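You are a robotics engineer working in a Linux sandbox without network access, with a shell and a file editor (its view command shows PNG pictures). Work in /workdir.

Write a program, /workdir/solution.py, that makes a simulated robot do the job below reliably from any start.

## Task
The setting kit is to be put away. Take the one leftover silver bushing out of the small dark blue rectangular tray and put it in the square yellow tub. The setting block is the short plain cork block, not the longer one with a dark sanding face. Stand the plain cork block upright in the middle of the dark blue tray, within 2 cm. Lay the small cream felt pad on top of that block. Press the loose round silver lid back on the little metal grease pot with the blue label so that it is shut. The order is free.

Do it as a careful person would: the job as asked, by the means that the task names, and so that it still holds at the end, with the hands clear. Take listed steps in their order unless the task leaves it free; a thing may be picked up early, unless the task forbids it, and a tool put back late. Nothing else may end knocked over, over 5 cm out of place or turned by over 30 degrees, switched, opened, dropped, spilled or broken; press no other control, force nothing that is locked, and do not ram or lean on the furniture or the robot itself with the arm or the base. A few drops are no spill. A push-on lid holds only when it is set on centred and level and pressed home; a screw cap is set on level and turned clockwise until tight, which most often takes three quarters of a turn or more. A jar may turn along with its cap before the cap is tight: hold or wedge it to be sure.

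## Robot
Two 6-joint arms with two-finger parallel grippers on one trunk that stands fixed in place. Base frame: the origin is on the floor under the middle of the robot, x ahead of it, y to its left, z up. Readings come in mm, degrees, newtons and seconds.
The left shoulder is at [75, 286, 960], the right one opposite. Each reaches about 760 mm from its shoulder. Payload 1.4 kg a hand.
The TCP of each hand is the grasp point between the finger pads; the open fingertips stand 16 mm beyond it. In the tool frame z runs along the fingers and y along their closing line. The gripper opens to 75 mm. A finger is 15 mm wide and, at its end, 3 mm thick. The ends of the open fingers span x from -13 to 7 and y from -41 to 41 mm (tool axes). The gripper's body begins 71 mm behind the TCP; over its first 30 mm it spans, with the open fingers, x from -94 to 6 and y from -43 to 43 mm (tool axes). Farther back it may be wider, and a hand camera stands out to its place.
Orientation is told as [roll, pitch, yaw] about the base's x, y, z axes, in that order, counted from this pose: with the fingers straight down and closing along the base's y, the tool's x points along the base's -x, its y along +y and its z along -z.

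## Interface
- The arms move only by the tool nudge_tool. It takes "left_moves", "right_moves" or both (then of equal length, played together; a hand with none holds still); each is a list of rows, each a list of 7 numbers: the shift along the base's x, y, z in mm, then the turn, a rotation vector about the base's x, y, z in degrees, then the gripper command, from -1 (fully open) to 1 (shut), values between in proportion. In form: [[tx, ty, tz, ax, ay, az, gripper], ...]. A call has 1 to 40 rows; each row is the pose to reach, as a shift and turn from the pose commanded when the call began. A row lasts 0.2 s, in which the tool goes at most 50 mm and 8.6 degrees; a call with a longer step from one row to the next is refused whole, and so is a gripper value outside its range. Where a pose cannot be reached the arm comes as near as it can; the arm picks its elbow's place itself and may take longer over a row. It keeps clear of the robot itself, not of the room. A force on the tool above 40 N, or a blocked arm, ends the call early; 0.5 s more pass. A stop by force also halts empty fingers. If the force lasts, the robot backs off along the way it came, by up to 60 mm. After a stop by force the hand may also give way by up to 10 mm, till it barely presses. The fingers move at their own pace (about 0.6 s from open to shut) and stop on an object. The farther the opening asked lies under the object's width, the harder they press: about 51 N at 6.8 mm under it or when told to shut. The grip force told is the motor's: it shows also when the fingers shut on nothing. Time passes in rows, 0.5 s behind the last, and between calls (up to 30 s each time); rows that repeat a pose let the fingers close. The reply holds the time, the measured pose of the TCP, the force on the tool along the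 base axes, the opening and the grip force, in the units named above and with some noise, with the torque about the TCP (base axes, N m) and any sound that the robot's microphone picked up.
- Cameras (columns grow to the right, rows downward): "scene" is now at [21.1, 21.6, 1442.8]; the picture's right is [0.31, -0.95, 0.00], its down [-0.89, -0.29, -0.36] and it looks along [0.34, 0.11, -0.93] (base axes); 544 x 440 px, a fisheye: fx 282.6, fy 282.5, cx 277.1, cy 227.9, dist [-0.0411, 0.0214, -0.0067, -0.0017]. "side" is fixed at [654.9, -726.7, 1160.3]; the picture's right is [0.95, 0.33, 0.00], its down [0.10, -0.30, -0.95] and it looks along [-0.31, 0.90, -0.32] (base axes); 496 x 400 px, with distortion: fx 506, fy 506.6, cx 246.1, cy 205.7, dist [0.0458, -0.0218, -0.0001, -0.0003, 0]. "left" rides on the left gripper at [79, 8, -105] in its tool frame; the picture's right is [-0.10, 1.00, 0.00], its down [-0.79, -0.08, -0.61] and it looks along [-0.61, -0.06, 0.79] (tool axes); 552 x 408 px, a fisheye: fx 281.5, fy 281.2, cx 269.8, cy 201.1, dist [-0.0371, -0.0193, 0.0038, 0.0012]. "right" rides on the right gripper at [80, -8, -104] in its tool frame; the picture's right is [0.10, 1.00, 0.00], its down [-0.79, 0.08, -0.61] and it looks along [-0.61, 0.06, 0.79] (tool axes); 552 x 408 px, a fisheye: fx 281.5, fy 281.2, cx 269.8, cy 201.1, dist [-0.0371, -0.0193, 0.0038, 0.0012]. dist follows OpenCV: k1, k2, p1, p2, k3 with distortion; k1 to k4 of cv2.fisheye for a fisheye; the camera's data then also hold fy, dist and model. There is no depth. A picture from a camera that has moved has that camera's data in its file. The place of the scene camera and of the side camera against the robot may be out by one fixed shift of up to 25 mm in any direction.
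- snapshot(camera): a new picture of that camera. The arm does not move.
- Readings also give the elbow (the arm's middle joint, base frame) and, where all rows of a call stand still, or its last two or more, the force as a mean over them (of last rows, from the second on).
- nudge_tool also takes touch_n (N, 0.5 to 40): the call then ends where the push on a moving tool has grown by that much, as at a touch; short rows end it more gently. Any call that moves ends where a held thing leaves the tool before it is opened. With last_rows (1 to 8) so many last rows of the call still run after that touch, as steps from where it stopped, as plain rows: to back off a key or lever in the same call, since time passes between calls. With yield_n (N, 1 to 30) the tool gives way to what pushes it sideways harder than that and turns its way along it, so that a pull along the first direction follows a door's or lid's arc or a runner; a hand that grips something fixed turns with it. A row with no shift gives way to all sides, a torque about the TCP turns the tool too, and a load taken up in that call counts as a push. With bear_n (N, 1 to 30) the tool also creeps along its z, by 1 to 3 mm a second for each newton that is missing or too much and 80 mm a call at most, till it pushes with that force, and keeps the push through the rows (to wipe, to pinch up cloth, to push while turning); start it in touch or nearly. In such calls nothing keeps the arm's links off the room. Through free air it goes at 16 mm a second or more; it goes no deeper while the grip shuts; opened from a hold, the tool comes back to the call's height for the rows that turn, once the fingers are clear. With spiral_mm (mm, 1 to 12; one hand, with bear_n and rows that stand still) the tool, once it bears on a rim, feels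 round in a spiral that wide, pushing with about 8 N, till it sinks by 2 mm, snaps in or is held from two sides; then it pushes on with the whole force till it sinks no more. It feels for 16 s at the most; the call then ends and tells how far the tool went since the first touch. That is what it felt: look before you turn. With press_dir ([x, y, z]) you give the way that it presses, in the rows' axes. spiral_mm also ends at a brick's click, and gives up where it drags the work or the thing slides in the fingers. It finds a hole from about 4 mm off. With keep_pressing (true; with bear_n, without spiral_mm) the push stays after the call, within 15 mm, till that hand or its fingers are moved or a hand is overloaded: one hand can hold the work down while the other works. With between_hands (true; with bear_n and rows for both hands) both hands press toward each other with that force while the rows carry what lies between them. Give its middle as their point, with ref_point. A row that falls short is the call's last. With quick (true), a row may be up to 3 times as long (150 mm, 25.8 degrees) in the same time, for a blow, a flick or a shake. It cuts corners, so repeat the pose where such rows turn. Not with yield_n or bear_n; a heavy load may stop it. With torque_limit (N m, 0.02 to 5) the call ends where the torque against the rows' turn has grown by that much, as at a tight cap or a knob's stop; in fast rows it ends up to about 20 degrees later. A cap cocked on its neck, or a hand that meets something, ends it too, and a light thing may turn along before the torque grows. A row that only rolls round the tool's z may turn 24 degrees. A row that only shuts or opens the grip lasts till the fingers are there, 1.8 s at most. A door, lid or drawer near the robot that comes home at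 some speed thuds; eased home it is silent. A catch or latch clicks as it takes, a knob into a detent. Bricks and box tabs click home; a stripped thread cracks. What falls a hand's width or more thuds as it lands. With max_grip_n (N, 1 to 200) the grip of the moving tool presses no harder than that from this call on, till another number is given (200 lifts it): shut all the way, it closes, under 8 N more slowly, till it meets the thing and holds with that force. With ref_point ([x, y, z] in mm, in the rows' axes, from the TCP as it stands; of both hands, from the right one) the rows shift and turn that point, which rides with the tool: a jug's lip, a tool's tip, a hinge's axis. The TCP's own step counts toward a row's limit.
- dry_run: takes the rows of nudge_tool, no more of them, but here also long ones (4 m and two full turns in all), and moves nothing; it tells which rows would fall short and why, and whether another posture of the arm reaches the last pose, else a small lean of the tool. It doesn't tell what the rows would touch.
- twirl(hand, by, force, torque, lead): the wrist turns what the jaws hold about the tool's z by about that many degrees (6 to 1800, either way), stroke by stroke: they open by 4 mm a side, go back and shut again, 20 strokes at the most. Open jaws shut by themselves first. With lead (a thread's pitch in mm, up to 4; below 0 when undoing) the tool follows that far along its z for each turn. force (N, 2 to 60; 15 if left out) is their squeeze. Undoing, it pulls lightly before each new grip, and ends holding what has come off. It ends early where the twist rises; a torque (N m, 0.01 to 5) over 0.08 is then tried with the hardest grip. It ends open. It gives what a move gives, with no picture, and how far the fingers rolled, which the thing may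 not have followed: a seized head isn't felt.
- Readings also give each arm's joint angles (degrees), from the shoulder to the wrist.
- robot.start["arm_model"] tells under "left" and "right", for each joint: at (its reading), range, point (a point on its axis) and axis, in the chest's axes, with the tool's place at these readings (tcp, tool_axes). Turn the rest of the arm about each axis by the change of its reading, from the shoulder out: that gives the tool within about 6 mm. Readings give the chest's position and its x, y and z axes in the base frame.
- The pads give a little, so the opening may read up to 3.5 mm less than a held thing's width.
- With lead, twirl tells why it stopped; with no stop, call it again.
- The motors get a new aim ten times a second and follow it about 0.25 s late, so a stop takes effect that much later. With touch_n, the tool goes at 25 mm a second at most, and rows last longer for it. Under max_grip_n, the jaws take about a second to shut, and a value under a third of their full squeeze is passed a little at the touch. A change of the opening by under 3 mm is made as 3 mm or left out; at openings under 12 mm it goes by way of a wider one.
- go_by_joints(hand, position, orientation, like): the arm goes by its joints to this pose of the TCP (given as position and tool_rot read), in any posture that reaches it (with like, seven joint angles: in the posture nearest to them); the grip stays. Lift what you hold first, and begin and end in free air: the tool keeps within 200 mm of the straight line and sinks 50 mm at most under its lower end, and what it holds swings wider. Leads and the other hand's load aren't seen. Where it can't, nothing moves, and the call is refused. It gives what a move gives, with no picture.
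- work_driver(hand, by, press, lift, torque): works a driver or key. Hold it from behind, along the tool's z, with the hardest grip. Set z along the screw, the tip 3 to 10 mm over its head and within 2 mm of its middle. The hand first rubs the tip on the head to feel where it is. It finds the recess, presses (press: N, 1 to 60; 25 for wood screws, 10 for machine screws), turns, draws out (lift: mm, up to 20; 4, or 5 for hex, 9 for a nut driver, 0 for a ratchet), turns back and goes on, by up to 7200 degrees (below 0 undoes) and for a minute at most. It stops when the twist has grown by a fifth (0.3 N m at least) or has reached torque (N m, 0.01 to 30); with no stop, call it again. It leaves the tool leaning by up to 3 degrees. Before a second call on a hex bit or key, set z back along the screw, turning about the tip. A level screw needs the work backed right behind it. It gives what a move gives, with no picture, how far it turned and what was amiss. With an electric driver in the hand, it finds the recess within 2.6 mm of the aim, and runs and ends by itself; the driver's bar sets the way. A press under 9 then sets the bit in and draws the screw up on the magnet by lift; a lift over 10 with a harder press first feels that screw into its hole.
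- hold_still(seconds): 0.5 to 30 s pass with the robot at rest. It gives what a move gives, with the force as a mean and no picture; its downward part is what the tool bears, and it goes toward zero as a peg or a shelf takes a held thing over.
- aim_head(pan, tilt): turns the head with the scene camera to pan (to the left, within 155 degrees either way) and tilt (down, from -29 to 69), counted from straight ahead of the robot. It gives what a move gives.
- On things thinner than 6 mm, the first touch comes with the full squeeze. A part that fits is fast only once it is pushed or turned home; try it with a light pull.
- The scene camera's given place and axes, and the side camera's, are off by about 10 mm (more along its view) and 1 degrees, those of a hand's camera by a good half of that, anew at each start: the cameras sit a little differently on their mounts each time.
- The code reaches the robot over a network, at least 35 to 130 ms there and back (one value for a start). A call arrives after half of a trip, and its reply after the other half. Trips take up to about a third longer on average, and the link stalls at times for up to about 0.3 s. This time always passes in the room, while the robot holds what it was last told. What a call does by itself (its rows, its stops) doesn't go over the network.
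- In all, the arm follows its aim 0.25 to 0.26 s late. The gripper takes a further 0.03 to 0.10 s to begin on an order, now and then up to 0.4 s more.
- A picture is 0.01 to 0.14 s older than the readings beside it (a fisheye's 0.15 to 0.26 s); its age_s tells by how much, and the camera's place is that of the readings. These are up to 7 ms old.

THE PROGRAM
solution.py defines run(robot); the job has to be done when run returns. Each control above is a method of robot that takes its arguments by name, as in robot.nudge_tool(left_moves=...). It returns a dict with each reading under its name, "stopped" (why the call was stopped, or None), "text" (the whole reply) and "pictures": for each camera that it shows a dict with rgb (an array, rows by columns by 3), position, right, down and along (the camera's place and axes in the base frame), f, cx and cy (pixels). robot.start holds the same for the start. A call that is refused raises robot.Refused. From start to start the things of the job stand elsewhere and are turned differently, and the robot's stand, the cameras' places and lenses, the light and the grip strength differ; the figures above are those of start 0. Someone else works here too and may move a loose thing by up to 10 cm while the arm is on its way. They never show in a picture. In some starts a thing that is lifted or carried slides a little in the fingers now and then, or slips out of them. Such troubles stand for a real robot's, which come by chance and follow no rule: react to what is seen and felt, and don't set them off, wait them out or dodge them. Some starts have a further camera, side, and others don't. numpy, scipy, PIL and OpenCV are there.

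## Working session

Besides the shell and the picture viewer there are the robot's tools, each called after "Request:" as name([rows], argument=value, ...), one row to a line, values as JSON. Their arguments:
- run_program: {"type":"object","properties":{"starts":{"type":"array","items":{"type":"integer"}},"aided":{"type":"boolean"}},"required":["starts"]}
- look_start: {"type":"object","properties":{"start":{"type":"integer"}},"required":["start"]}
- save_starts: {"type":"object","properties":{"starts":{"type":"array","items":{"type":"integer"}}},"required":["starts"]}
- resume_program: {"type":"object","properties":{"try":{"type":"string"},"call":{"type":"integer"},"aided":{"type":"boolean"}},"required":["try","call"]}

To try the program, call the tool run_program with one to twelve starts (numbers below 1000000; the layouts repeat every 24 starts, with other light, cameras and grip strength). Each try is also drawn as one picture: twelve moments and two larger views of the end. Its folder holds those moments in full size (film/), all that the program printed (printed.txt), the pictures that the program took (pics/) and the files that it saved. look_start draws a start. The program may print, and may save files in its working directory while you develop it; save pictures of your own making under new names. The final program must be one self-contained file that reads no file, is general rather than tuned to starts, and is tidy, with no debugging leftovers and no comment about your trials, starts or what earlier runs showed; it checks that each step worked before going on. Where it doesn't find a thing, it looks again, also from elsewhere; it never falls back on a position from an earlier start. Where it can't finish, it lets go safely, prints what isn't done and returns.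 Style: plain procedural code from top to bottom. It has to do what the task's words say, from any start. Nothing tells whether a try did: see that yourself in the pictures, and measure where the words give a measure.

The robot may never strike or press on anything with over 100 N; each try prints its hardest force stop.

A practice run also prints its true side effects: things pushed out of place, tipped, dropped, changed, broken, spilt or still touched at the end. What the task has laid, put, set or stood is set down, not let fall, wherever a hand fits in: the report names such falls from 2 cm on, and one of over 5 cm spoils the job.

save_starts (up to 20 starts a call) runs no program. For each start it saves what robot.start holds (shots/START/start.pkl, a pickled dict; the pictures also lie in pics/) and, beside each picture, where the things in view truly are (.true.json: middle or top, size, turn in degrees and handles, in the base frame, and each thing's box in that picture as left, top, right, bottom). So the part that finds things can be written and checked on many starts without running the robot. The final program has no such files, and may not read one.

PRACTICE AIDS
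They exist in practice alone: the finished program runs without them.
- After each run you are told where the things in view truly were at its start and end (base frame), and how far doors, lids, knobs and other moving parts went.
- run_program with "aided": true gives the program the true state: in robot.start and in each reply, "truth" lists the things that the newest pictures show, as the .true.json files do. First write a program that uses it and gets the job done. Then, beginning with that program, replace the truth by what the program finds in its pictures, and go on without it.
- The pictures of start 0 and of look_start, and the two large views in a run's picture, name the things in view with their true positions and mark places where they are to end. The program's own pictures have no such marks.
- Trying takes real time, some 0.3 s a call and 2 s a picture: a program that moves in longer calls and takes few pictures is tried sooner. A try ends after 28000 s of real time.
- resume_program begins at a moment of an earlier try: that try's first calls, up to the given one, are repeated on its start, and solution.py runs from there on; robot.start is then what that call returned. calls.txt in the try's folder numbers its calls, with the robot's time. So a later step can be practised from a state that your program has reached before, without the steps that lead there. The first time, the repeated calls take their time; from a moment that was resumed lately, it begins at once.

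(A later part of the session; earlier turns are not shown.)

Request:
run_program(starts=[6,12,1,3], aided=true)

```text
start 6: the program ran to its end; ended at 252 s after 188 calls; force stops 0; side effects: none; picture: runs/008_start6/film.png
truly, at the start (base frame, mm): tuner bushing middle [452.0, 16.0, 775.0], turned -151.0 degrees; parts tub middle [702.0, -227.0, 795.0], turned 81.0 degrees; plain cork block middle [378.0, -207.0, 782.0], turned -65.0 degrees; bit tray middle [442.0, 8.0, 769.0], turned 147.0 degrees; felt pad middle [538.0, -236.0, 762.0], turned -55.0 degrees; grease pot middle [510.0, 101.0, 776.0], turned 54.0 degrees; lid middle [520.0, 230.0, 765.0], turned -90.0 degrees
truly, at the end (base frame, mm): tuner bushing middle [714.0, -228.0, 769.0], turned 66.0 degrees; parts tub middle [705.0, -229.0, 795.0], turned 80.0 degrees; plain cork block middle [443.0, 9.0, 790.0], turned -113.0 degrees; bit tray middle [442.0, 8.0, 769.0], turned 147.0 degrees; felt pad middle [441.0, 11.0, 815.0], turned -18.0 degrees; grease pot middle [510.0, 101.0, 776.0], turned 54.0 degrees; lid middle [510.0, 101.0, 792.0], turned -99.0 degrees; guitar pick middle [683.0, 434.0, 761.0], turned -40.0 degrees
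truly, parts that move: amp volume knob turns from 0 (shut) to 300 (open) degrees: 0 at the start, 0 to 0 on the way, 0 at the end
 0.4  0.3] {'tray'}
  held [-0.  -0.3  0.1  0.9 -0.  -0. ]
  lift True 31.2
block carry True 31.2 {'tray', 'pot', 'pad', 'lid'}
  near True {'tray', 'pot', 'pad', 'lid'} [ 0.1 -0.  -0.2 -0.  -0.7 13.3]
  at False [ 0.4 -0.4 -0.1  1.   0.2  3.4] [-1.1 -1.4  2.6]
  push [ 0.6 -0.4  0.3  1.3 -0.3  3.5] [6.2 2.7 2.7]
  open 53.1 [ 0.2  0.1  0.2 -1.5 -2.2  0.6] []
  up True {'pad', 'tray', 'pot', 'block', 'lid'}
pad right travel True {'tub', 'pad'}
  near True {'tub', 'pad'}
  over False [ 0.  -0.3  0.1  0.2  0.3 10.3]
  at False [ 0.1 -0.6  0.   0.1 -0.7  1.9] [-1.6 -0.6  2.1]
  push 3 [ 0.2 -0.8  0.2 -0.  -0.6  2.3] [4.8 2.1 1.9]
  push 6 [ 0.2 -0.8  0.5 -0.3 -0.4  1.8] [0.1 0.3 3.6]
  push 2 [ 0.4 -0.9  0.9 -0.1 -0.6  2.3] [5.  0.2 2.1]
  after look [ 0.3 -0.9  0.8  0.1 -0.5  2.4]
  shut 34.8 10.7 [ 0.1 -0.5  1.1 -2.7 -0.9  1.8] {'pad'}
  held [ 0.7  0.2  1.3 -1.  -0.5  2.1]
  lift True 34.8
pad carry True 34.5 {'tray', 'block', 'pot', 'lid'}
  near True {'tray', 'block', 'pot', 'lid'} [ 0.1 -0.1 -4.9 -0.7 -0.6 12.8]
  at True [ 0.1 -0.1  0.2  0.4  0.5  1.1] [-4.4 -4.7  0.9]
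  push [ 0.1 -0.1  0.6  0.4 -0.5  0.5] [4.3 3.5 2.9]
  open 59.7 [ 0.1 -0.1  0.6  0.3 -0.4  0.4] []
  up True {'tray', 'pot', 'pad', 'lid'}
lid left travel True {'pad', 'tray', 'pot', 'block', 'lid'}
  near True {'tray', 'block', 'pot', 'lid'}
  over True [ 0.   0.  -0.2 -0.7 -0.1 13.2]
  at True [ 0.1 -0.2  0.   0.3 -0.3  0.4] [-4.3  0.3  1.9]
  shut 36.9 51.3 [ 0.1 -0.1  0.   0.5  0.5  0.5] {'tray', 'pot', 'lid'}
  held [ 0.1  0.1  0.   0.7 -0.2  0.5]
  lift True 36.9
lid carry True 36.9 {'pot', 'tray', 'block', 'pad'}
  near True {'pot', 'tray', 'block', 'pad'} [ 0.2  0.3 -0.1 -1.1  1.2 13.2]
  over True [ 0.   0.1 -0.1 -0.3  0.2  4.2] {'tray', 'block', 'pad'} [ 0.   0.1 -0.1 -0.2  0.3  4.1]
  seat False [-0.5 -0.6  0.1  2.4 -1.2  3.5] [ 6.8 -3.7  5.4]
  press 3 [-0.5 -0.5  0.   1.9 -1.   3.7] [-0.1 -0.2  2. ] []
  press 5 [-0.2 -0.1  0.   0.4 -0.1  3.2] [-1.1  0.6  3.4] []
  press 8 [-0.1 -0.1  0.1  0.4  0.3  2.4] [-2.7  1.5  6.8] []
  press 12 [ 0.2  0.5 -0.  -0.9  0.7 -2.9] [-4.   2.   9.6] ['heard: snap']
  press 16 [ 0.1  0.3 -0.1  0.7 -0.7 -5.1] [-1.3  1.9 15.3] []
  press 22 [ 0.5  1.1 -0.1  1.2 -1.1 -6.3] [-2.9  1.4 22.3] []
  press 28 [  1.7   3.2  -0.2  -0.   -0.8 -10.1] [-1.4  0.5 28. ] []
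  press 1 [ 1.2  2.3 -0.2  2.7 -1.8 -3.6] [-5.6  3.1  1.7] []
  open 58.8 [ 1.5  2.7 -0.   2.  -1.3 -5.7] []
  up True {'pad', 'tray', 'pot', 'block', 'lid'}
calls 189 pictures 46 cpu 18

start 12: the program ran to its end; ended at 246 s after 176 calls; force stops 4, the hardest at 41 N; side effects: yellow tub tipped; strap pin tipped; strap pin tipped; strap pin tipped; yellow tub was pushed out of place; picture: runs/008_start12/film.png
truly, at the start (base frame, mm): tuner bushing middle [488.0, 22.0, 775.0], turned 105.0 degrees; parts tub middle [640.0, -116.0, 795.0], turned 164.0 degrees; plain cork block middle [421.0, -203.0, 782.0], turned 150.0 degrees; bit tray middle [483.0, 34.0, 769.0], turned 43.0 degrees; felt pad middle [505.0, -130.0, 762.0], turned -45.0 degrees; grease pot middle [363.0, 128.0, 776.0], turned 32.0 degrees; lid middle [470.0, 230.0, 765.0], turned -90.0 degrees
truly, at the end (base frame, mm): tuner bushing middle [496.0, -192.0, 771.0], turned -108.0 degrees; parts tub middle [508.0, -216.0, 792.0], turned 147.0 degrees; plain cork block middle [423.0, -200.0, 782.0], turned 152.0 degrees; bit tray middle [483.0, 34.0, 769.0], turned 43.0 degrees; felt pad middle [425.0, -198.0, 807.0], turned 67.0 degrees; grease pot middle [364.0, 129.0, 776.0], turned 31.0 degrees; lid middle [364.0, 129.0, 792.0], turned -103.0 degrees; guitar pick middle [633.0, 434.0, 761.0], turned -40.0 degrees; guitar pick middle [631.0, 308.0, 761.0], turned 60.0 degrees; guitar pick middle [659.0, 378.0, 761.0], turned 10.0 degrees; guitar pick middle [648.0, 491.0, 761.0], turned -90.0 degrees; cross screwdriver middle [650.0, -560.0, 775.0], turned -82.0 degrees; sanding block middle [670.0, -330.0, 773.0], turned -20.0 degrees
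truly, parts that move: amp tone knob turns from 0 (shut) to 300 (open) degrees: 150 at the start, 150 to 150 on the way, 150 at the end; amp volume knob turns from 0 (shut) to 300 (open) degrees: 0 at the start, 0 to 0 on the way, 0 at the end; amp gain knob turns from 0 (shut) to 300 (open) degrees: 90 at the start, 90 to 90 on the way, 90 at the end
  1.1]
  open 57.5 [ -3.1   4.3   1.2 -15.   -8.8 -21.9] ['stops so far: 4, the hardest at 41 N']
  up True {'tray', 'lid', 'pot'}
pad right travel True {'pad', 'sanding block', 'block'}
  near True {'pad', 'sanding block', 'tub', 'block'}
  over False [-0.2  0.6  0.  -3.5 -1.5  4.7]
  at False [ 0.1 -0.4 -0.2  0.2  0.1  1.6] [-1.9 -1.3 -0.4]
  push 3 [ 0.4 -0.4 -0.3  0.9 -1.8  1.4] [4.6 3.5 3.1]
  push 6 [ 0.9 -0.2 -0.3  0.5 -1.7  0.8] [4.1 2.9 4.5]
  push 2 [ 1.4 -0.2 -0.4  1.1 -2.1  2.1] [3.2 2.9 1. ]
  after look [ 1.4 -0.2 -0.   1.2 -1.9  2.1]
  shut 34.7 11.0 [ 1.2  0.5 -0.1 -1.4 -5.4  1.4] {'pad', 'sanding block', 'block'}
  held [ 0.8 -1.2  1.   2.2 -0.3  0.7]
  lift True 34.7
pad carry True 34.7 {'tray'}
  near True {'tray'} [-0.1  0.2  0.1  0.4 -1.1 13.1]
  at True [ 0.1 -0.2 -0.1  0.8 -0.5  0.6] [3.1 0.5 2. ]
  push [ 0.1  0.  -0.4  0.8 -2.5 -0. ] [-3.6  1.   2.9]
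  open 59.5 [ 0.1 -0.  -0.3  0.6 -2.3  0.3] ['stops so far: 4, the hardest at 41 N']
  up True {'pad', 'tray'}
lid left travel True {'tray', 'lid', 'pot'}
  near True {'tray', 'lid', 'pot'}
  over True [ 0.3  0.5  0.  -1.1  0.8 11.9]
  at False [ 0.1  0.3 -0.  -1.2  0.5  1.6] [-4.8  1.7  6.3]
  shut 37.1 54.1 [-0.2  0.1  0.2 -0.  -0.1  1.4] {'tray', 'lid'}
  held [-0.1  0.   0.3 -0.5  0.4  1.7]
  lift True 37.1
lid carry True 37.1 {'tray', 'pot'}
  near True {'tray', 'pot'} [ 0.2  0.1 -0.1 -1.1  0.3 14.2]
  over True [0.  0.1 0.  0.  0.1 3.4] {'tray'} [ 0.1  0.1 -0.   0.  -0.1  3.5]
  seat False [ 0.  -0.8  0.   2.7 -0.5  0.1] [0.9 0.2 3.3]
  press 3 [ 0.3 -0.5  0.2  1.3  0.7 -2.7] [1.1 0.  1.6] ['stops so far: 4, the hardest at 41 N']
  press 5 [ 0.3 -0.5  0.2  1.1  0.7 -3.2] [-1.  -0.6  5.2] ['stops so far: 4, the hardest at 41 N']
  press 8 [ 0.3 -0.5  0.3  1.1  1.3 -3.4] [ 0.  -1.2  8.3] ['stops so far: 4, the hardest at 41 N']
  press 12 [ 0.2 -0.6  0.3  1.4  1.4 -4.5] [ 0.5 -0.4 11.6] ['heard: snap', 'stops so far: 4, the hardest at 41 N']
  press 16 [ 0.3 -0.5  0.3  1.3  1.6 -4.8] [-0.4 -1.8 17.7] ['stops so far: 4, the hardest at 41 N']
  press 22 [ 0.6 -0.2  0.4  1.1  1.7 -4.8] [-2.3  1.1 22.3] ['stops so far: 4, the hardest at 41 N']
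  press 28 [ 1.   0.5  0.4 -0.1  2.2 -8.8] [-2.8  1.1 27.9] ['stops so far: 4, the hardest at 41 N']
  press 1 [ 0.5  0.1  0.2  2.3  0.3 -3.9] [-0.7  0.5  3.3] ['stops so far: 4, the hardest at 41 N']
  open 59.2 [ 0.7  0.   0.5  2.5  0.7 -3.9] ['stops so far: 4, the hardest at 41 N']
  up True {'tray', 'lid', 'pot'}
calls 177 pictures 46 cpu 19

start 1: the program ran to its end; ended at 212 s after 156 calls; force stops 0; side effects: none; picture: runs/008_start1/film.png
truly, at the start (base frame, mm): tuner bushing middle [373.0, -116.0, 775.0], turned 6.0 degrees; parts tub middle [591.0, -209.0, 795.0], turned 146.0 degrees; plain cork block middle [391.0, -210.0, 782.0], turned -130.0 degrees; bit tray middle [385.0, -112.0, 769.0], turned -56.0 degrees; felt pad middle [433.0, -307.0, 762.0], turned 104.0 degrees; grease pot middle [488.0, 90.0, 776.0], turned -68.0 degrees; lid middle [420.0, 130.0, 765.0], turned -90.0 degrees; guitar pick middle [583.0, 334.0, 761.0], turned -40.0 degrees; guitar pick middle [581.0, 208.0, 761.0], turned 60.0 degrees; guitar pick middle [609.0, 278.0, 761.0], turned 10.0 degrees; guitar pick middle [598.0, 391.0, 761.0], turned -90.0 degrees
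truly, at the end (base frame, mm): tuner bushing middle [595.0, -211.0, 771.0], turned -64.0 degrees; parts tub middle [591.0, -209.0, 795.0], turned 146.0 degrees; plain cork block middle [382.0, -114.0, 790.0], turned -145.0 degrees; bit tray middle [385.0, -112.0, 769.0], turned -56.0 degrees; felt pad middle [381.0, -114.0, 815.0], turned 132.0 degrees; grease pot middle [491.0, 89.0, 776.0], turned -69.0 degrees; guitar pick middle [583.0, 334.0, 761.0], turned -40.0 degrees; guitar pick middle [598.0, 391.0, 761.0], turned -90.0 degrees; sanding block middle [620.0, -430.0, 773.0], turned -20.0 degrees; guitar pick middle [609.0, 278.0, 761.0], turned 10.0 degrees; guitar pick middle [581.0, 208.0, 761.0], turned 60.0 degrees; lid middle [491.0, 89.0, 792.0], turned -82.0 degrees; cross screwdriver middle [600.0, -660.0, 775.0], turned -82.0 degrees
truly, parts that move: guitar bass knob turns from 0 (shut) to 300 (open) degrees: 300 at the start, 300 to 300 on the way, 300 at the end; amp tone knob turns from 0 (shut) to 300 (open) degrees: 150 at the start, 150 to 150 on the way, 150 at the end; amp volume knob turns from 0 (shut) to 300 (open) degrees: 0 at the start, 0 to 0 on the way, 0 at the end
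ray', 'tub', 'block'}
  held [ 0.2 -0.2  0.7 -1.4 -0.4 -2.3]
  lift True 49.0
block carry True 49.0 {'pad', 'tray', 'tub', 'lid'}
  near True {'tray', 'tub', 'lid'} [-0.1  0.2  0.3 -1.  -0.8 13.9]
  at True [-0.2  0.1 -0.  -1.  -0.6 -0.1] [2.1 1.4 2.6]
  push [-0.3  0.2  0.1 -1.4 -0.6 -0.3] [ 0.3 -0.8  2.7]
  open 71.3 [-0.2  0.2  0.1 -1.8 -0.7 -0.5] []
  up True {'pad', 'tub', 'lid', 'tray', 'block'}
pad right travel True {'pad', 'sanding block', 'tub'}
  near True {'pad'}
  over True [-0.   0.3  0.1 -1.1  0.   7.5]
  at True [ 0.  -0.1 -0.1  0.1 -0.2  0.7] [3.3 0.1 6.5]
  push 3 [0.1 0.  0.1 0.  0.6 1.1] [-0.3  0.6  4.1]
  push 6 [ 0.1  0.2  0.1 -0.8  0.5  0.5] [-2.5 -0.5  5.2]
  push 2 [ 0.2  0.2  0.1 -0.2  0.4  1.2] [ 0.  -0.2  2.6]
  after look [ 0.2  0.1 -0.3 -0.1 -0.1  1.3]
  shut 34.9 5.1 [ 0.1  0.  -0.4  0.3 -0.1  1.3] {'pad', 'sanding block'}
  held [ 0.1 -0.1  0.4  0.2 -0.1  1.3]
  lift True 34.9
pad carry True 34.9 {'tray', 'block'}
  near True {'tray', 'block'} [-0.1  0.4  0.7  0.6 -0.4 13.1]
  at True [-0.3  0.4  0.1 -0.8 -0.2  0.1] [-0.2  0.1  3.2]
  push [-0.3  0.5  0.1 -1.  -0.9  0.1] [0.8 0.  3.2]
  open 59.0 [-0.5  0.7  0.2 -1.8 -1.1 -0.9] []
  up True {'pad', 'pot', 'tray', 'block'}
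lid left travel True {'pot', 'pad', 'lid', 'tray', 'block'}
  near True {'pot', 'pad', 'lid', 'tray', 'block'}
  over True [-0.1 -0.1  0.   0.4 -0.3 11.9]
  at False [ 0.1  0.3  0.  -0.6  0.9  0. ] [-2.4  1.3  2.5]
  shut 37.1 55.0 [-0.1 -0.1  0.   0.8 -0.2 -0.1] {'pot', 'pad', 'lid', 'tray', 'block'}
  held [-0.1  0.1 -0.   0.3 -0.3 -0.2]
  lift True 37.1
lid carry True 37.1 {'pad', 'pot', 'tray', 'block'}
  near True {'pot', 'tray', 'block'} [-0.1 -0.1  0.   0.4 -0.3 13.2]
  over False [ 0.   0.1  0.  -0.6  0.2  5.8] {'tray', 'block'} [ 0.1  0.2 -0.  -0.6  0.2  5.8]
  seat False [-0.  -0.  -0.1  0.3 -0.2  1. ] [-5.6  2.3  2.7]
  press 3 [ 0.1  0.2 -0.  -0.6  0.9  1.2] [0.8 0.  1.8] []
  press 5 [ 0.   0.1 -0.  -0.2  0.7  0.7] [ 2.6 -1.1  5.2] []
  press 8 [ 0.1  0.2 -0.1 -0.2  0.8 -0.3] [-2.6  0.8  7.2] []
  press 12 [ 0.3  0.2  0.   2.   0.9 -6.3] [-2.3  0.3  8.3] ['heard: snap']
  press 16 [ 0.5  0.6  0.   2.2  0.4 -7.5] [-3.4  1.9 15.9] []
  press 22 [ 1.   1.6 -0.1  2.8  0.2 -8.4] [ 0.1 -0.1 22.1] []
  press 28 [  2.    3.8  -0.1   1.4   0.5 -11.8] [-3.2  1.8 28.2] []
  press 1 [ 1.5  2.9 -0.1  4.3 -0.3 -4.7] [-4.4  1.8  1.6] []
  open 59.0 [ 1.5  2.8 -0.1  4.4 -1.1 -4. ] []
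  up True {'pot', 'pad', 'lid', 'tray', 'block'}
calls 157 pictures 46 cpu 19

start 3: the program ran to its end; ended at 110 s after 79 calls; force stops 0; side effects: yellow tub tipped; strap pin tipped; yellow tub was pushed out of place; picture: runs/008_start3/film.png
truly, at the start (base frame, mm): tuner bushing middle [473.0, -27.0, 775.0], turned -24.0 degrees; parts tub middle [621.0, -272.0, 795.0], turned 179.0 degrees; plain cork block middle [479.0, -281.0, 782.0], turned 175.0 degrees; bit tray middle [485.0, -30.0, 769.0], turned -86.0 degrees; felt pad middle [568.0, -153.0, 762.0], turned -158.0 degrees; grease pot middle [426.0, 56.0, 776.0], turned 150.0 degrees; lid middle [470.0, 180.0, 765.0], turned -90.0 degrees
truly, at the end (base frame, mm): tuner bushing middle [529.0, -227.0, 769.0], turned 87.0 degrees; parts tub middle [510.0, -241.0, 792.0], turned -96.0 degrees; plain cork block middle [419.0, -330.0, 782.0], turned -82.0 degrees; bit tray middle [485.0, -30.0, 769.0], turned -86.0 degrees; felt pad middle [568.0, -153.0, 762.0], turned -158.0 degrees; grease pot middle [426.0, 56.0, 776.0], turned 150.0 degrees; sanding block middle [670.0, -380.0, 773.0], turned -20.0 degrees; rosewood blank middle [770.0, -250.0, 763.0], turned -87.0 degrees; lid middle [470.0, 180.0, 765.0], turned -90.0 degrees; cross screwdriver middle [650.0, -610.0, 775.0], turned -82.0 degrees; flat screwdriver middle [705.0, -610.0, 775.0], turned -86.0 degrees; brass control plate middle [810.0, -450.0, 761.0], turned -70.0 degrees; guitar pick middle [633.0, 384.0, 761.0], turned -40.0 degrees; buffing cloth middle [703.0, 28.0, 763.0], its own corners [[596.0, 124.0, 763.0], [604.0, -72.0, 763.0], [803.0, -65.0, 763.0], [795.0, 132.0, 763.0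]], 100% lying open; guitar pick middle [648.0, 441.0, 761.0], turned -90.0 degrees; brass slide middle [880.0, -380.0, 790.0], turned -90.0 degrees
['pot', 'lid', 'tray', 'bushing', 'block', 'pad', 'tub', 'sanding block']
bushing right travel True {'lid', 'tray', 'bushing', 'block', 'pot', 'pad', 'tub'}
  near True {'lid', 'tray', 'bushing', 'pot', 'pad', 'tub'}
  over True [ 0.1 -0.1 -0.2  0.4 -0.3 10.3]
  at True [-0.1  0.2  0.  -0.1 -0.5 -0.4] [-5.2 -3.6 -0.2]
  shut 6.4 56.1 [ 0.1 -0.2  0.   0.8  0.1 -1.6] {'lid', 'tray', 'pot', 'pad', 'tub'}
  held [ 0.1  0.1  0.   1.  -0.1 -2. ]
  lift True 6.4
bushing carry True 6.4 {'sanding block', 'pad', 'tub'}
  near False {'sanding block', 'pad', 'tub'} [ 0.3 -0.1 -0.5 -2.6 -1.6 57.3]
  at True [ 0.1  0.2 -0.   0.6 -0.2 -1. ] [-2.4 -0.3  1.7]
  open 14.3 [-0.   0.1 -0.7  6.1 -0.3 -0.8] []
  up True {'sanding block', 'pad', 'tub'}
block right travel True {'block', 'bushing', 'tub', 'tray'}
  near True {'block', 'sanding block', 'tray'}
  over True [ 0.2 -0.2  0.1  0.8  0.7 27.8]
  STOP 75 stopped in row 2 (right hand): the held thing left the tool; the commanded pose is now the measured one
  at False [ -2.4  -2.9  -0.5  14.5  -7.  -13.9] [1.2 0.8 1.3]
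  shut 0.0 43.8 [ -2.3  -3.1  -0.4  15.1  -6.3 -13.9] {'sanding block'}
  held [ -3.7  -0.1   0.2   0.5  17.8 -15.4]
  lift True 0.0
Traceback (most recent call last):
  File "solution.py", line 874, in run
    _run(Proxy(robot))
    ~~~~^^^^^^^^^^^^^^
  File "solution.py", line 810, in run
    put(arm, name)
    ~~~^^^^^^^^^^^
  File "solution.py", line 768, in put
    relative = np.linalg.inv(things[target]) @ spot
               ~~~~~~~~~~~~~~~~~~~~~~~~~~~~~~^~~~~~
ValueError: matmul: Input operand 1 does not have enough dimensions (has 0, gufunc core with signature (n?,k),(k,m?)->(n?,m?) requires 1)
calls 80 pictures 24 cpu 9
```

```bash
cd /workdir && ls && wc -l src/*.py && cat src/a_geo.py src/b_see.py
```

```text
ba.py
calls.py
chk1.py
crops.py
feat1.py
fing.pkl
fing.py
fitm.py
geo.py
kin.py
lib.py
mk.sh
mont.py
pics
prep.py
rect1.py
runs
shots
show.py
solution.py
src
start0
stats1.py
stiff.py
t_cal.py
t_crop.py
t_gauge.py
t_lag.py
t_mount.py
t_plan.py
t_shape.py
t_stiff.py
tools_truth.py
truecams.pkl
  133 src/a_geo.py
  141 src/b_see.py
  168 src/c_cal.py
   29 src/d_find.py
  146 src/e_move.py
   38 src/f_look.py
   84 src/g_plan.py
   74 src/h_job.py
   66 src/z_dev.py
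  879 total
"""Put the setting kit away: lid on the pot, bushing into the tub, block into the tray, pad on the block.

The arms' readings are off by centimetres and degrees, so each hand camera is first calibrated
against its own fingers and against the grain of the bench. Things are found by fitting their
outlines to the pictures. Poses are 4 x 4 matrices in the base frame, in mm.
"""
import cv2
import numpy as np
from scipy.spatial.transform import Rotation

BENCH_Z = 760.0
UP = np.array([0.0, 0.0, 1.0])
FINGERS_DOWN = np.diag([-1.0, 1.0, -1.0])
JOINTS = [0, 1, 3, 4, 5, 6]

# A finger in tool axes, from its tip up: z, x of its front edge, and how far its outer and inner face lie out.
FINGER = np.array([[16, -6.7, 3.4, 0.9], [7.8, -14.5, 5.1, 0.9], [-0.4, -21.4, 6.4, 0.9], [-8.6, -29.3, 8.3, 1.6],
                   [-16.8, -36.5, 10.4, 2], [-27, -46.2, 15.1, 2.7], [-37.2, -56.1, 19.3, 3.3], [-47.5, -73, 24, 4],
                   [-55.5, -96, 28, 4], [-71, -96, 30, 4]])
FINGER_BACK = 5.3

# The joints' friction as the lag in degrees that sets them going, and their stiffness in N m per radian.
FRICTION = np.array([0.18, 0.6, 0.42, 0.27, 0.25, 0.3])
STIFFNESS = np.array([80, 80, 80, 10, 10, 10])

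# Each thing as rings (length, width, corner radius, height) from its foot up; x runs along its length.
SHAPES = {"tray": [(85.5, 57.5, 5.5, 2), (89.5, 62, 5.5, 16.5)], "tub": [(59, 59, 12, 0.5), (64, 64, 13, 69)],
          "block": [(49, 31, 3, 2), (49, 31, 3, 43)], "pad": [(59, 36, 0.5, 0), (59, 36, 0.5, 3.5)],
          "sanding block": [(70, 40, 3, 1), (70, 40, 3, 25)],
          "pot": [(29.6, 29.6, 14.8, 3.8), (29.6, 29.6, 14.8, 22.2), (31.2, 31.2, 15.6, 33)],
          "lid": [(37.2, 37.2, 18.6, 0), (37.2, 37.2, 18.6, 7.7)],
          "bushing": [(13.4, 13.4, 6.7, 0.7), (7.8, 7.8, 3.9, 13.6)]}
HEIGHTS = {"tray": 19, "tub": 70, "block": 45, "pad": 4, "sanding block": 26, "pot": 33, "lid": 9, "bushing": 14}
TRAY_FLOOR = 8.0
ROUND = ("pot", "lid", "bushing")
TARGETS = {"lid": "pot", "bushing": "tub", "block": "tray", "pad": "block"}

# The fingertips' height over the thing's foot, the tool point over its middle, the squeeze, the cost of a crosswise grasp.
GRASPS = {"lid": {"tips": 1.0, "middle": [-1.5, 0, 12], "squeeze": 200},
          "bushing": {"tips": 6.5, "middle": [-1.5, 0, 12], "squeeze": 200},
          "block": {"tips": 22, "middle": [-4, 0, 4], "squeeze": 200, "crosswise": 1},
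          "pad": {"tips": 0.0, "middle": [0, 0, 14], "squeeze": 8, "crosswise": 8}}

# Postures of the left hand's first look round (x, y, z, yaw, lean); the right hand's are their mirror image.
SURVEY = [(335, 270, 905, 45, 0), (440, 290, 885, -10, 10), (535, 240, 895, 10, 27), (505, 120, 890, -50, 25),
          (410, 90, 870, -90, 5), (335, 70, 915, 0, 0)]


# ---------------------------------------------------------------- geometry

def frame(position, axes=np.eye(3)):
    pose = np.eye(4)
    pose[:3, :3], pose[:3, 3] = axes, position
    return pose


def turn(axis, degrees):
    return Rotation.from_euler(axis, degrees, degrees=True).as_matrix()


def carried(pose, points):
    return np.asarray(points, float) @ pose[:3, :3].T + pose[:3, 3]


def shifted(pose, shift):
    return frame(pose[:3, 3] + shift, pose[:3, :3])


def stepped(pose, step):
    """The pose turned about its own origin by step[:3] (radians) and shifted by step[3:]."""
    return frame(pose[:3, 3] + step[3:], cv2.Rodrigues(np.float64(step[:3]))[0] @ pose[:3, :3])


def step_between(start, goal):
    return np.r_[Rotation.from_matrix(goal[:3, :3] @ start[:3, :3].T).as_rotvec(), goal[:3, 3] - start[:3, 3]]


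def yaw_of(pose):
    return np.degrees(np.arctan2(pose[1, 0], pose[0, 0]))


def apart(one, other):
    return np.linalg.norm(one[:2, 3] - other[:2, 3])


def skew(vectors):
    return np.cross(np.eye(3), vectors[:, None, :])


def ring(length, width, radius, z, count=32):
    """Points round a rectangle with rounded corners, at height z."""
    angle = (np.arange(count) + 0.5) * 2 * np.pi / count
    c, s = np.cos(angle), np.sin(angle)
    return np.c_[np.sign(c) * (length / 2 - radius) + radius * c, np.sign(s) * (width / 2 - radius) + radius * s,
                 np.full(count, float(z))]


def solid(name):
    return np.vstack([ring(*size) for size in SHAPES[name]])


def spaced(loop, count):
    """So many points at even steps round a closed line."""
    loop = np.vstack([loop, loop[0]])
    along = np.r_[0, np.cumsum(np.linalg.norm(np.diff(loop, axis=0), axis=1))]
    return np.stack([np.interp((np.arange(count) + 0.5) / count * along[-1], along, axis) for axis in loop.T], 1)


def forward(arm, joints):
    """The tool's pose as read at these joint angles, and each joint's turn and shift of it per radian."""
    pose, axes, points = frame(arm["chest"]), [], []
    for j, axis, point in zip(JOINTS, arm["axes"], arm["points"]):
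        axes.append(pose[:3, :3] @ axis)
        points.append(carried(pose, point))
        spin = cv2.Rodrigues(axis * np.radians(joints[j] - arm["home joints"][j]))[0]
        pose = pose @ frame(point - spin @ point, spin)
    pose = pose @ arm["home"]
    return pose, np.c_[axes, np.cross(axes, pose[:3, 3] - points)].T


def inverse(arm, goal, joints):
    """Joint angles for a pose, from a first guess, and the degrees to spare to the nearest end (below 0: none)."""
    joints, scale = np.array(joints, float), np.array([200, 200, 200, 1, 1, 1])
    for _ in range(25):
        pose, rates = forward(arm, joints)
        miss, rates = step_between(pose, goal) * scale, rates * scale[:, None]
        if np.linalg.norm(miss) < 0.1:
            return joints, min(np.min(joints[JOINTS] - arm["ends"][:, 0]), np.min(arm["ends"][:, 1] - joints[JOINTS]))
        change = np.degrees(np.linalg.solve(rates.T @ rates + 25 * np.eye(6), rates.T @ miss))
        joints[JOINTS] += change * min(1, 25 / np.abs(change).max())
    return joints, -99.0


# ---------------------------------------------------------------- pictures

def project(view, points):
    """Pixels of base-frame points in a fisheye view."""
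    lens, local = view["lens"], (points - view["pose"][:3, 3]) @ view["pose"][:3, :3]
    off = np.hypot(local[..., 0], local[..., 1]) + 1e-9
    angle = np.arctan2(off, local[..., 2])
    spread = angle * np.polyval([*lens["dist"][::-1], 1], np.minimum(angle, 1.5) ** 2) / off
    return np.stack([lens["f"] * spread * local[..., 0] + lens["cx"],
                     lens["fy"] * spread * local[..., 1] + lens["cy"]], -1)


def sample(image, pixels):
    flat = np.float32(pixels).reshape(-1, pixels.shape[-2], 2)
    values = cv2.remap(image, flat[..., 0], flat[..., 1], cv2.INTER_LINEAR)
    return values.reshape(pixels.shape[:-1] + image.shape[2:])


def blur(image, sigma):
    return cv2.GaussianBlur(image, (0, 0), sigma)


def view_of(picture):
    """A picture at even exposure, as brightness (0 for the wood), green share and blue share."""
    rgb = blur(np.float32(picture["rgb"]) / 255, 0.6)
    red, green, blue = blur(rgb, 1.5)[::3, ::3].reshape(-1, 3).T
    wood = (red > 1.25 * green) & (red > 1.7 * blue) & (red > 0.05)
    level = np.percentile(green[wood], 60) if wood.sum() > 50 else 0.4
    light = np.where(rgb < 0.04045, rgb / 12.92, ((rgb + 0.055) / 1.055) ** 2.4)
    light *= 0.133 / ((level + 0.055) / 1.055) ** 2.4
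    rgb = np.where(light < 0.00313, light * 12.92, 1.055 * light ** (1 / 2.4) - 0.055)
    total = rgb.sum(-1) + 0.16
    colour = np.dstack([np.log(total / 1.42), (rgb[..., 1] - rgb[..., 0]) / total, (rgb[..., 2] - rgb[..., 0]) / total])
    rows, columns = np.indices(total.shape)
    free = np.hypot(columns - picture["cx"], rows - picture["cy"]) < 0.96 * picture["f"]
    free[:3] = free[-3:] = False
    axes = Rotation.from_matrix(np.array([picture["right"], picture["down"], picture["along"]]).T).as_matrix()
    return {"colour": np.float32(colour), "free": np.float32(free), "pose": frame(picture["position"], axes),
            "lens": {key: picture[key] for key in ("f", "fy", "cx", "cy", "dist")}}


def hide(view, points):
    """Marks what lies behind the convex body with these points as not seen."""
    hull = cv2.convexHull(np.int32(np.round(project(view, points))))
    cv2.fillConvexPoly(view["free"], hull, 0)
    cv2.polylines(view["free"], [hull], True, 0, 7)


def finger_edges(opening, heights):
    """For each finger its outer back edge, inner front edge and outer front edge, in tool axes."""
    front, thick, gap = (np.interp(-heights, -FINGER[:, 0], FINGER[:, i]) for i in (1, 2, 3))
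    back = np.full(len(heights), FINGER_BACK)
    return [[np.c_[x, side * (opening / 2 + y), heights] for x, y in ((back, thick), (front, gap), (front, thick))]
            for side in (-1, 1)]


def hide_hand(view, tool, opening):
    for edges in finger_edges(opening, np.linspace(16, -66, 20)):
        hide(view, carried(tool, np.vstack(edges)))
    view["free"][int(project(view, carried(tool, [-50, 0, -34]))[1]):] = 0


# ---------------------------------------------------------------- outlines of things

def outline(name, pose, eye):
    """Points on the edges of a thing that show from the eye, and the edges' directions there."""
    eye, lines = carried(np.linalg.inv(pose), eye), []
    if name == "fingers":
        lines += [line for edges in finger_edges(75, np.arange(14, -32, -2.0)) for line in edges[:2]]
        lines += [np.c_[np.full(5, FINGER_BACK), side * np.linspace(38.8, 40.2, 5), np.full(5, 16)] for side in (-1, 1)]
    if name in ("tray", "tub", "block", "sanding block"):
        corners = solid(name)
        flat = np.float32(100 * (corners - eye)[:, :2] / np.maximum((eye - corners)[:, 2:], 1))
        lines.append(spaced(corners[cv2.convexHull(flat, returnPoints=False)[:, 0]], 72))
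    if name in ("tub", "pad", "pot", "lid", "bushing"):
        lines.append(spaced(ring(*SHAPES[name][-1]), 48))
    if name in ("pot", "bushing"):
        angle = np.arctan2(eye[1], eye[0]) + np.linspace(-1, 1, 18) * (1.2 if name == "pot" else 1.8)
        lines += [np.c_[r * np.cos(angle), r * np.sin(angle), np.full(18, z)] for _, _, r, z in SHAPES[name][:-1]]
    return carried(pose, np.vstack(lines)), np.vstack([np.gradient(line, axis=0) for line in lines]) @ pose[:3, :3].T


def edge_pixels(view, name, pose):
    """The outline's points, their pixels, their normals in the picture and the pixels' change per mm."""
    points, directions = outline(name, pose, view["pose"][:3, 3])
    pixels = project(view, points)
    rates = np.stack([project(view, points + axis) - project(view, points - axis) for axis in 0.5 * np.eye(3)], -1)
    along = np.einsum("nij,nj->ni", rates, directions)
    return points, pixels, along[:, ::-1] * [1, -1] / (np.linalg.norm(along, axis=1, keepdims=True) + 1e-9), rates


def edge_strength(view, pixels, normals, reach):
    change = sample(view["colour"], pixels + reach * normals) - sample(view["colour"], pixels - reach * normals)
    return np.sqrt(change ** 2 @ np.float32([0.12 ** 2, 1, 1]))


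def edge_support(view, pixels, normals, reach):
    """The share of the visible outline that lies on an edge, and the share that is visible."""
    free = sample(view["free"], pixels)
    strength = np.clip((edge_strength(view, pixels, normals, reach) - 0.02) / 0.06, 0, 1)
    return (strength * free).sum(-1) / np.maximum(free.sum(-1), 0.35 * free.shape[-1]), free.mean(-1)


def coarse_fit(view, name, pose, shifts, yaws):
    """The best of the poses that these shifts and turns about the upright give."""
    best, best_support = pose, -1
    for yaw in yaws:
        turned = frame(pose[:3, 3], turn("z", yaw) @ pose[:3, :3])
        _, pixels, normals, rates = edge_pixels(view, name, turned)
        moved = pixels + (rates @ shifts.T).transpose(2, 0, 1)
        support = edge_support(view, moved, normals, 1.5)[0] + edge_support(view, moved, normals, 3)[0]
        if support.max() > best_support:
            best, best_support = shifted(turned, shifts[support.argmax()]), support.max()
    return best


def fine_fit(view, name, pose, spread, reach=5):
    """Draws the outline onto the nearest edges. spread tells how far the pose may turn (degrees) and shift."""
    start, stiffness = pose, 1 / (np.r_[np.radians(spread[:3]), spread[3:]] + 1e-5) ** 2
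    for width in (reach, reach, reach * 0.7, 3, 2.5, 2, 2):
        points, pixels, normals, rates = edge_pixels(view, name, pose)
        offsets = np.arange(-width, width + 0.01, 0.25)
        strength = edge_strength(view, pixels + offsets[:, None, None] * normals, normals, 1)
        peak = (strength * (1 - 0.4 * (offsets[:, None] / width) ** 2)).argmax(0)
        near = np.exp(-(offsets[:, None] - offsets[peak]) ** 2 / 1.5) * strength ** 4 + 1e-16
        miss = offsets @ near / near.sum(0)
        weight = np.clip(strength.max(0) / 0.06, 0, 1) ** 2 * sample(view["free"], pixels) / (1 + (3 * miss / width) ** 2)
        across = np.einsum("ni,nij->nj", normals, rates)
        slopes = np.c_[np.cross(points - pose[:3, 3], across), across]
        pose = stepped(pose, np.linalg.solve(slopes.T * weight @ slopes + np.diag(stiffness),
                                             slopes.T @ (weight * miss) + stiffness * step_between(pose, start)))
    _, pixels, normals, _ = edge_pixels(view, name, pose)
    support, shown = edge_support(view, pixels, normals, 1.5)
    return {"pose": pose, "support": support, "shown": shown, "miss": np.average(np.abs(miss), weights=weight + 1e-9)}


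def grid(reach, step, axes=2):
    line = np.arange(-reach, reach + 0.01, step)
    return np.stack(np.meshgrid(line, line, line if axes == 3 else [0.0]), -1).reshape(-1, 3)
```

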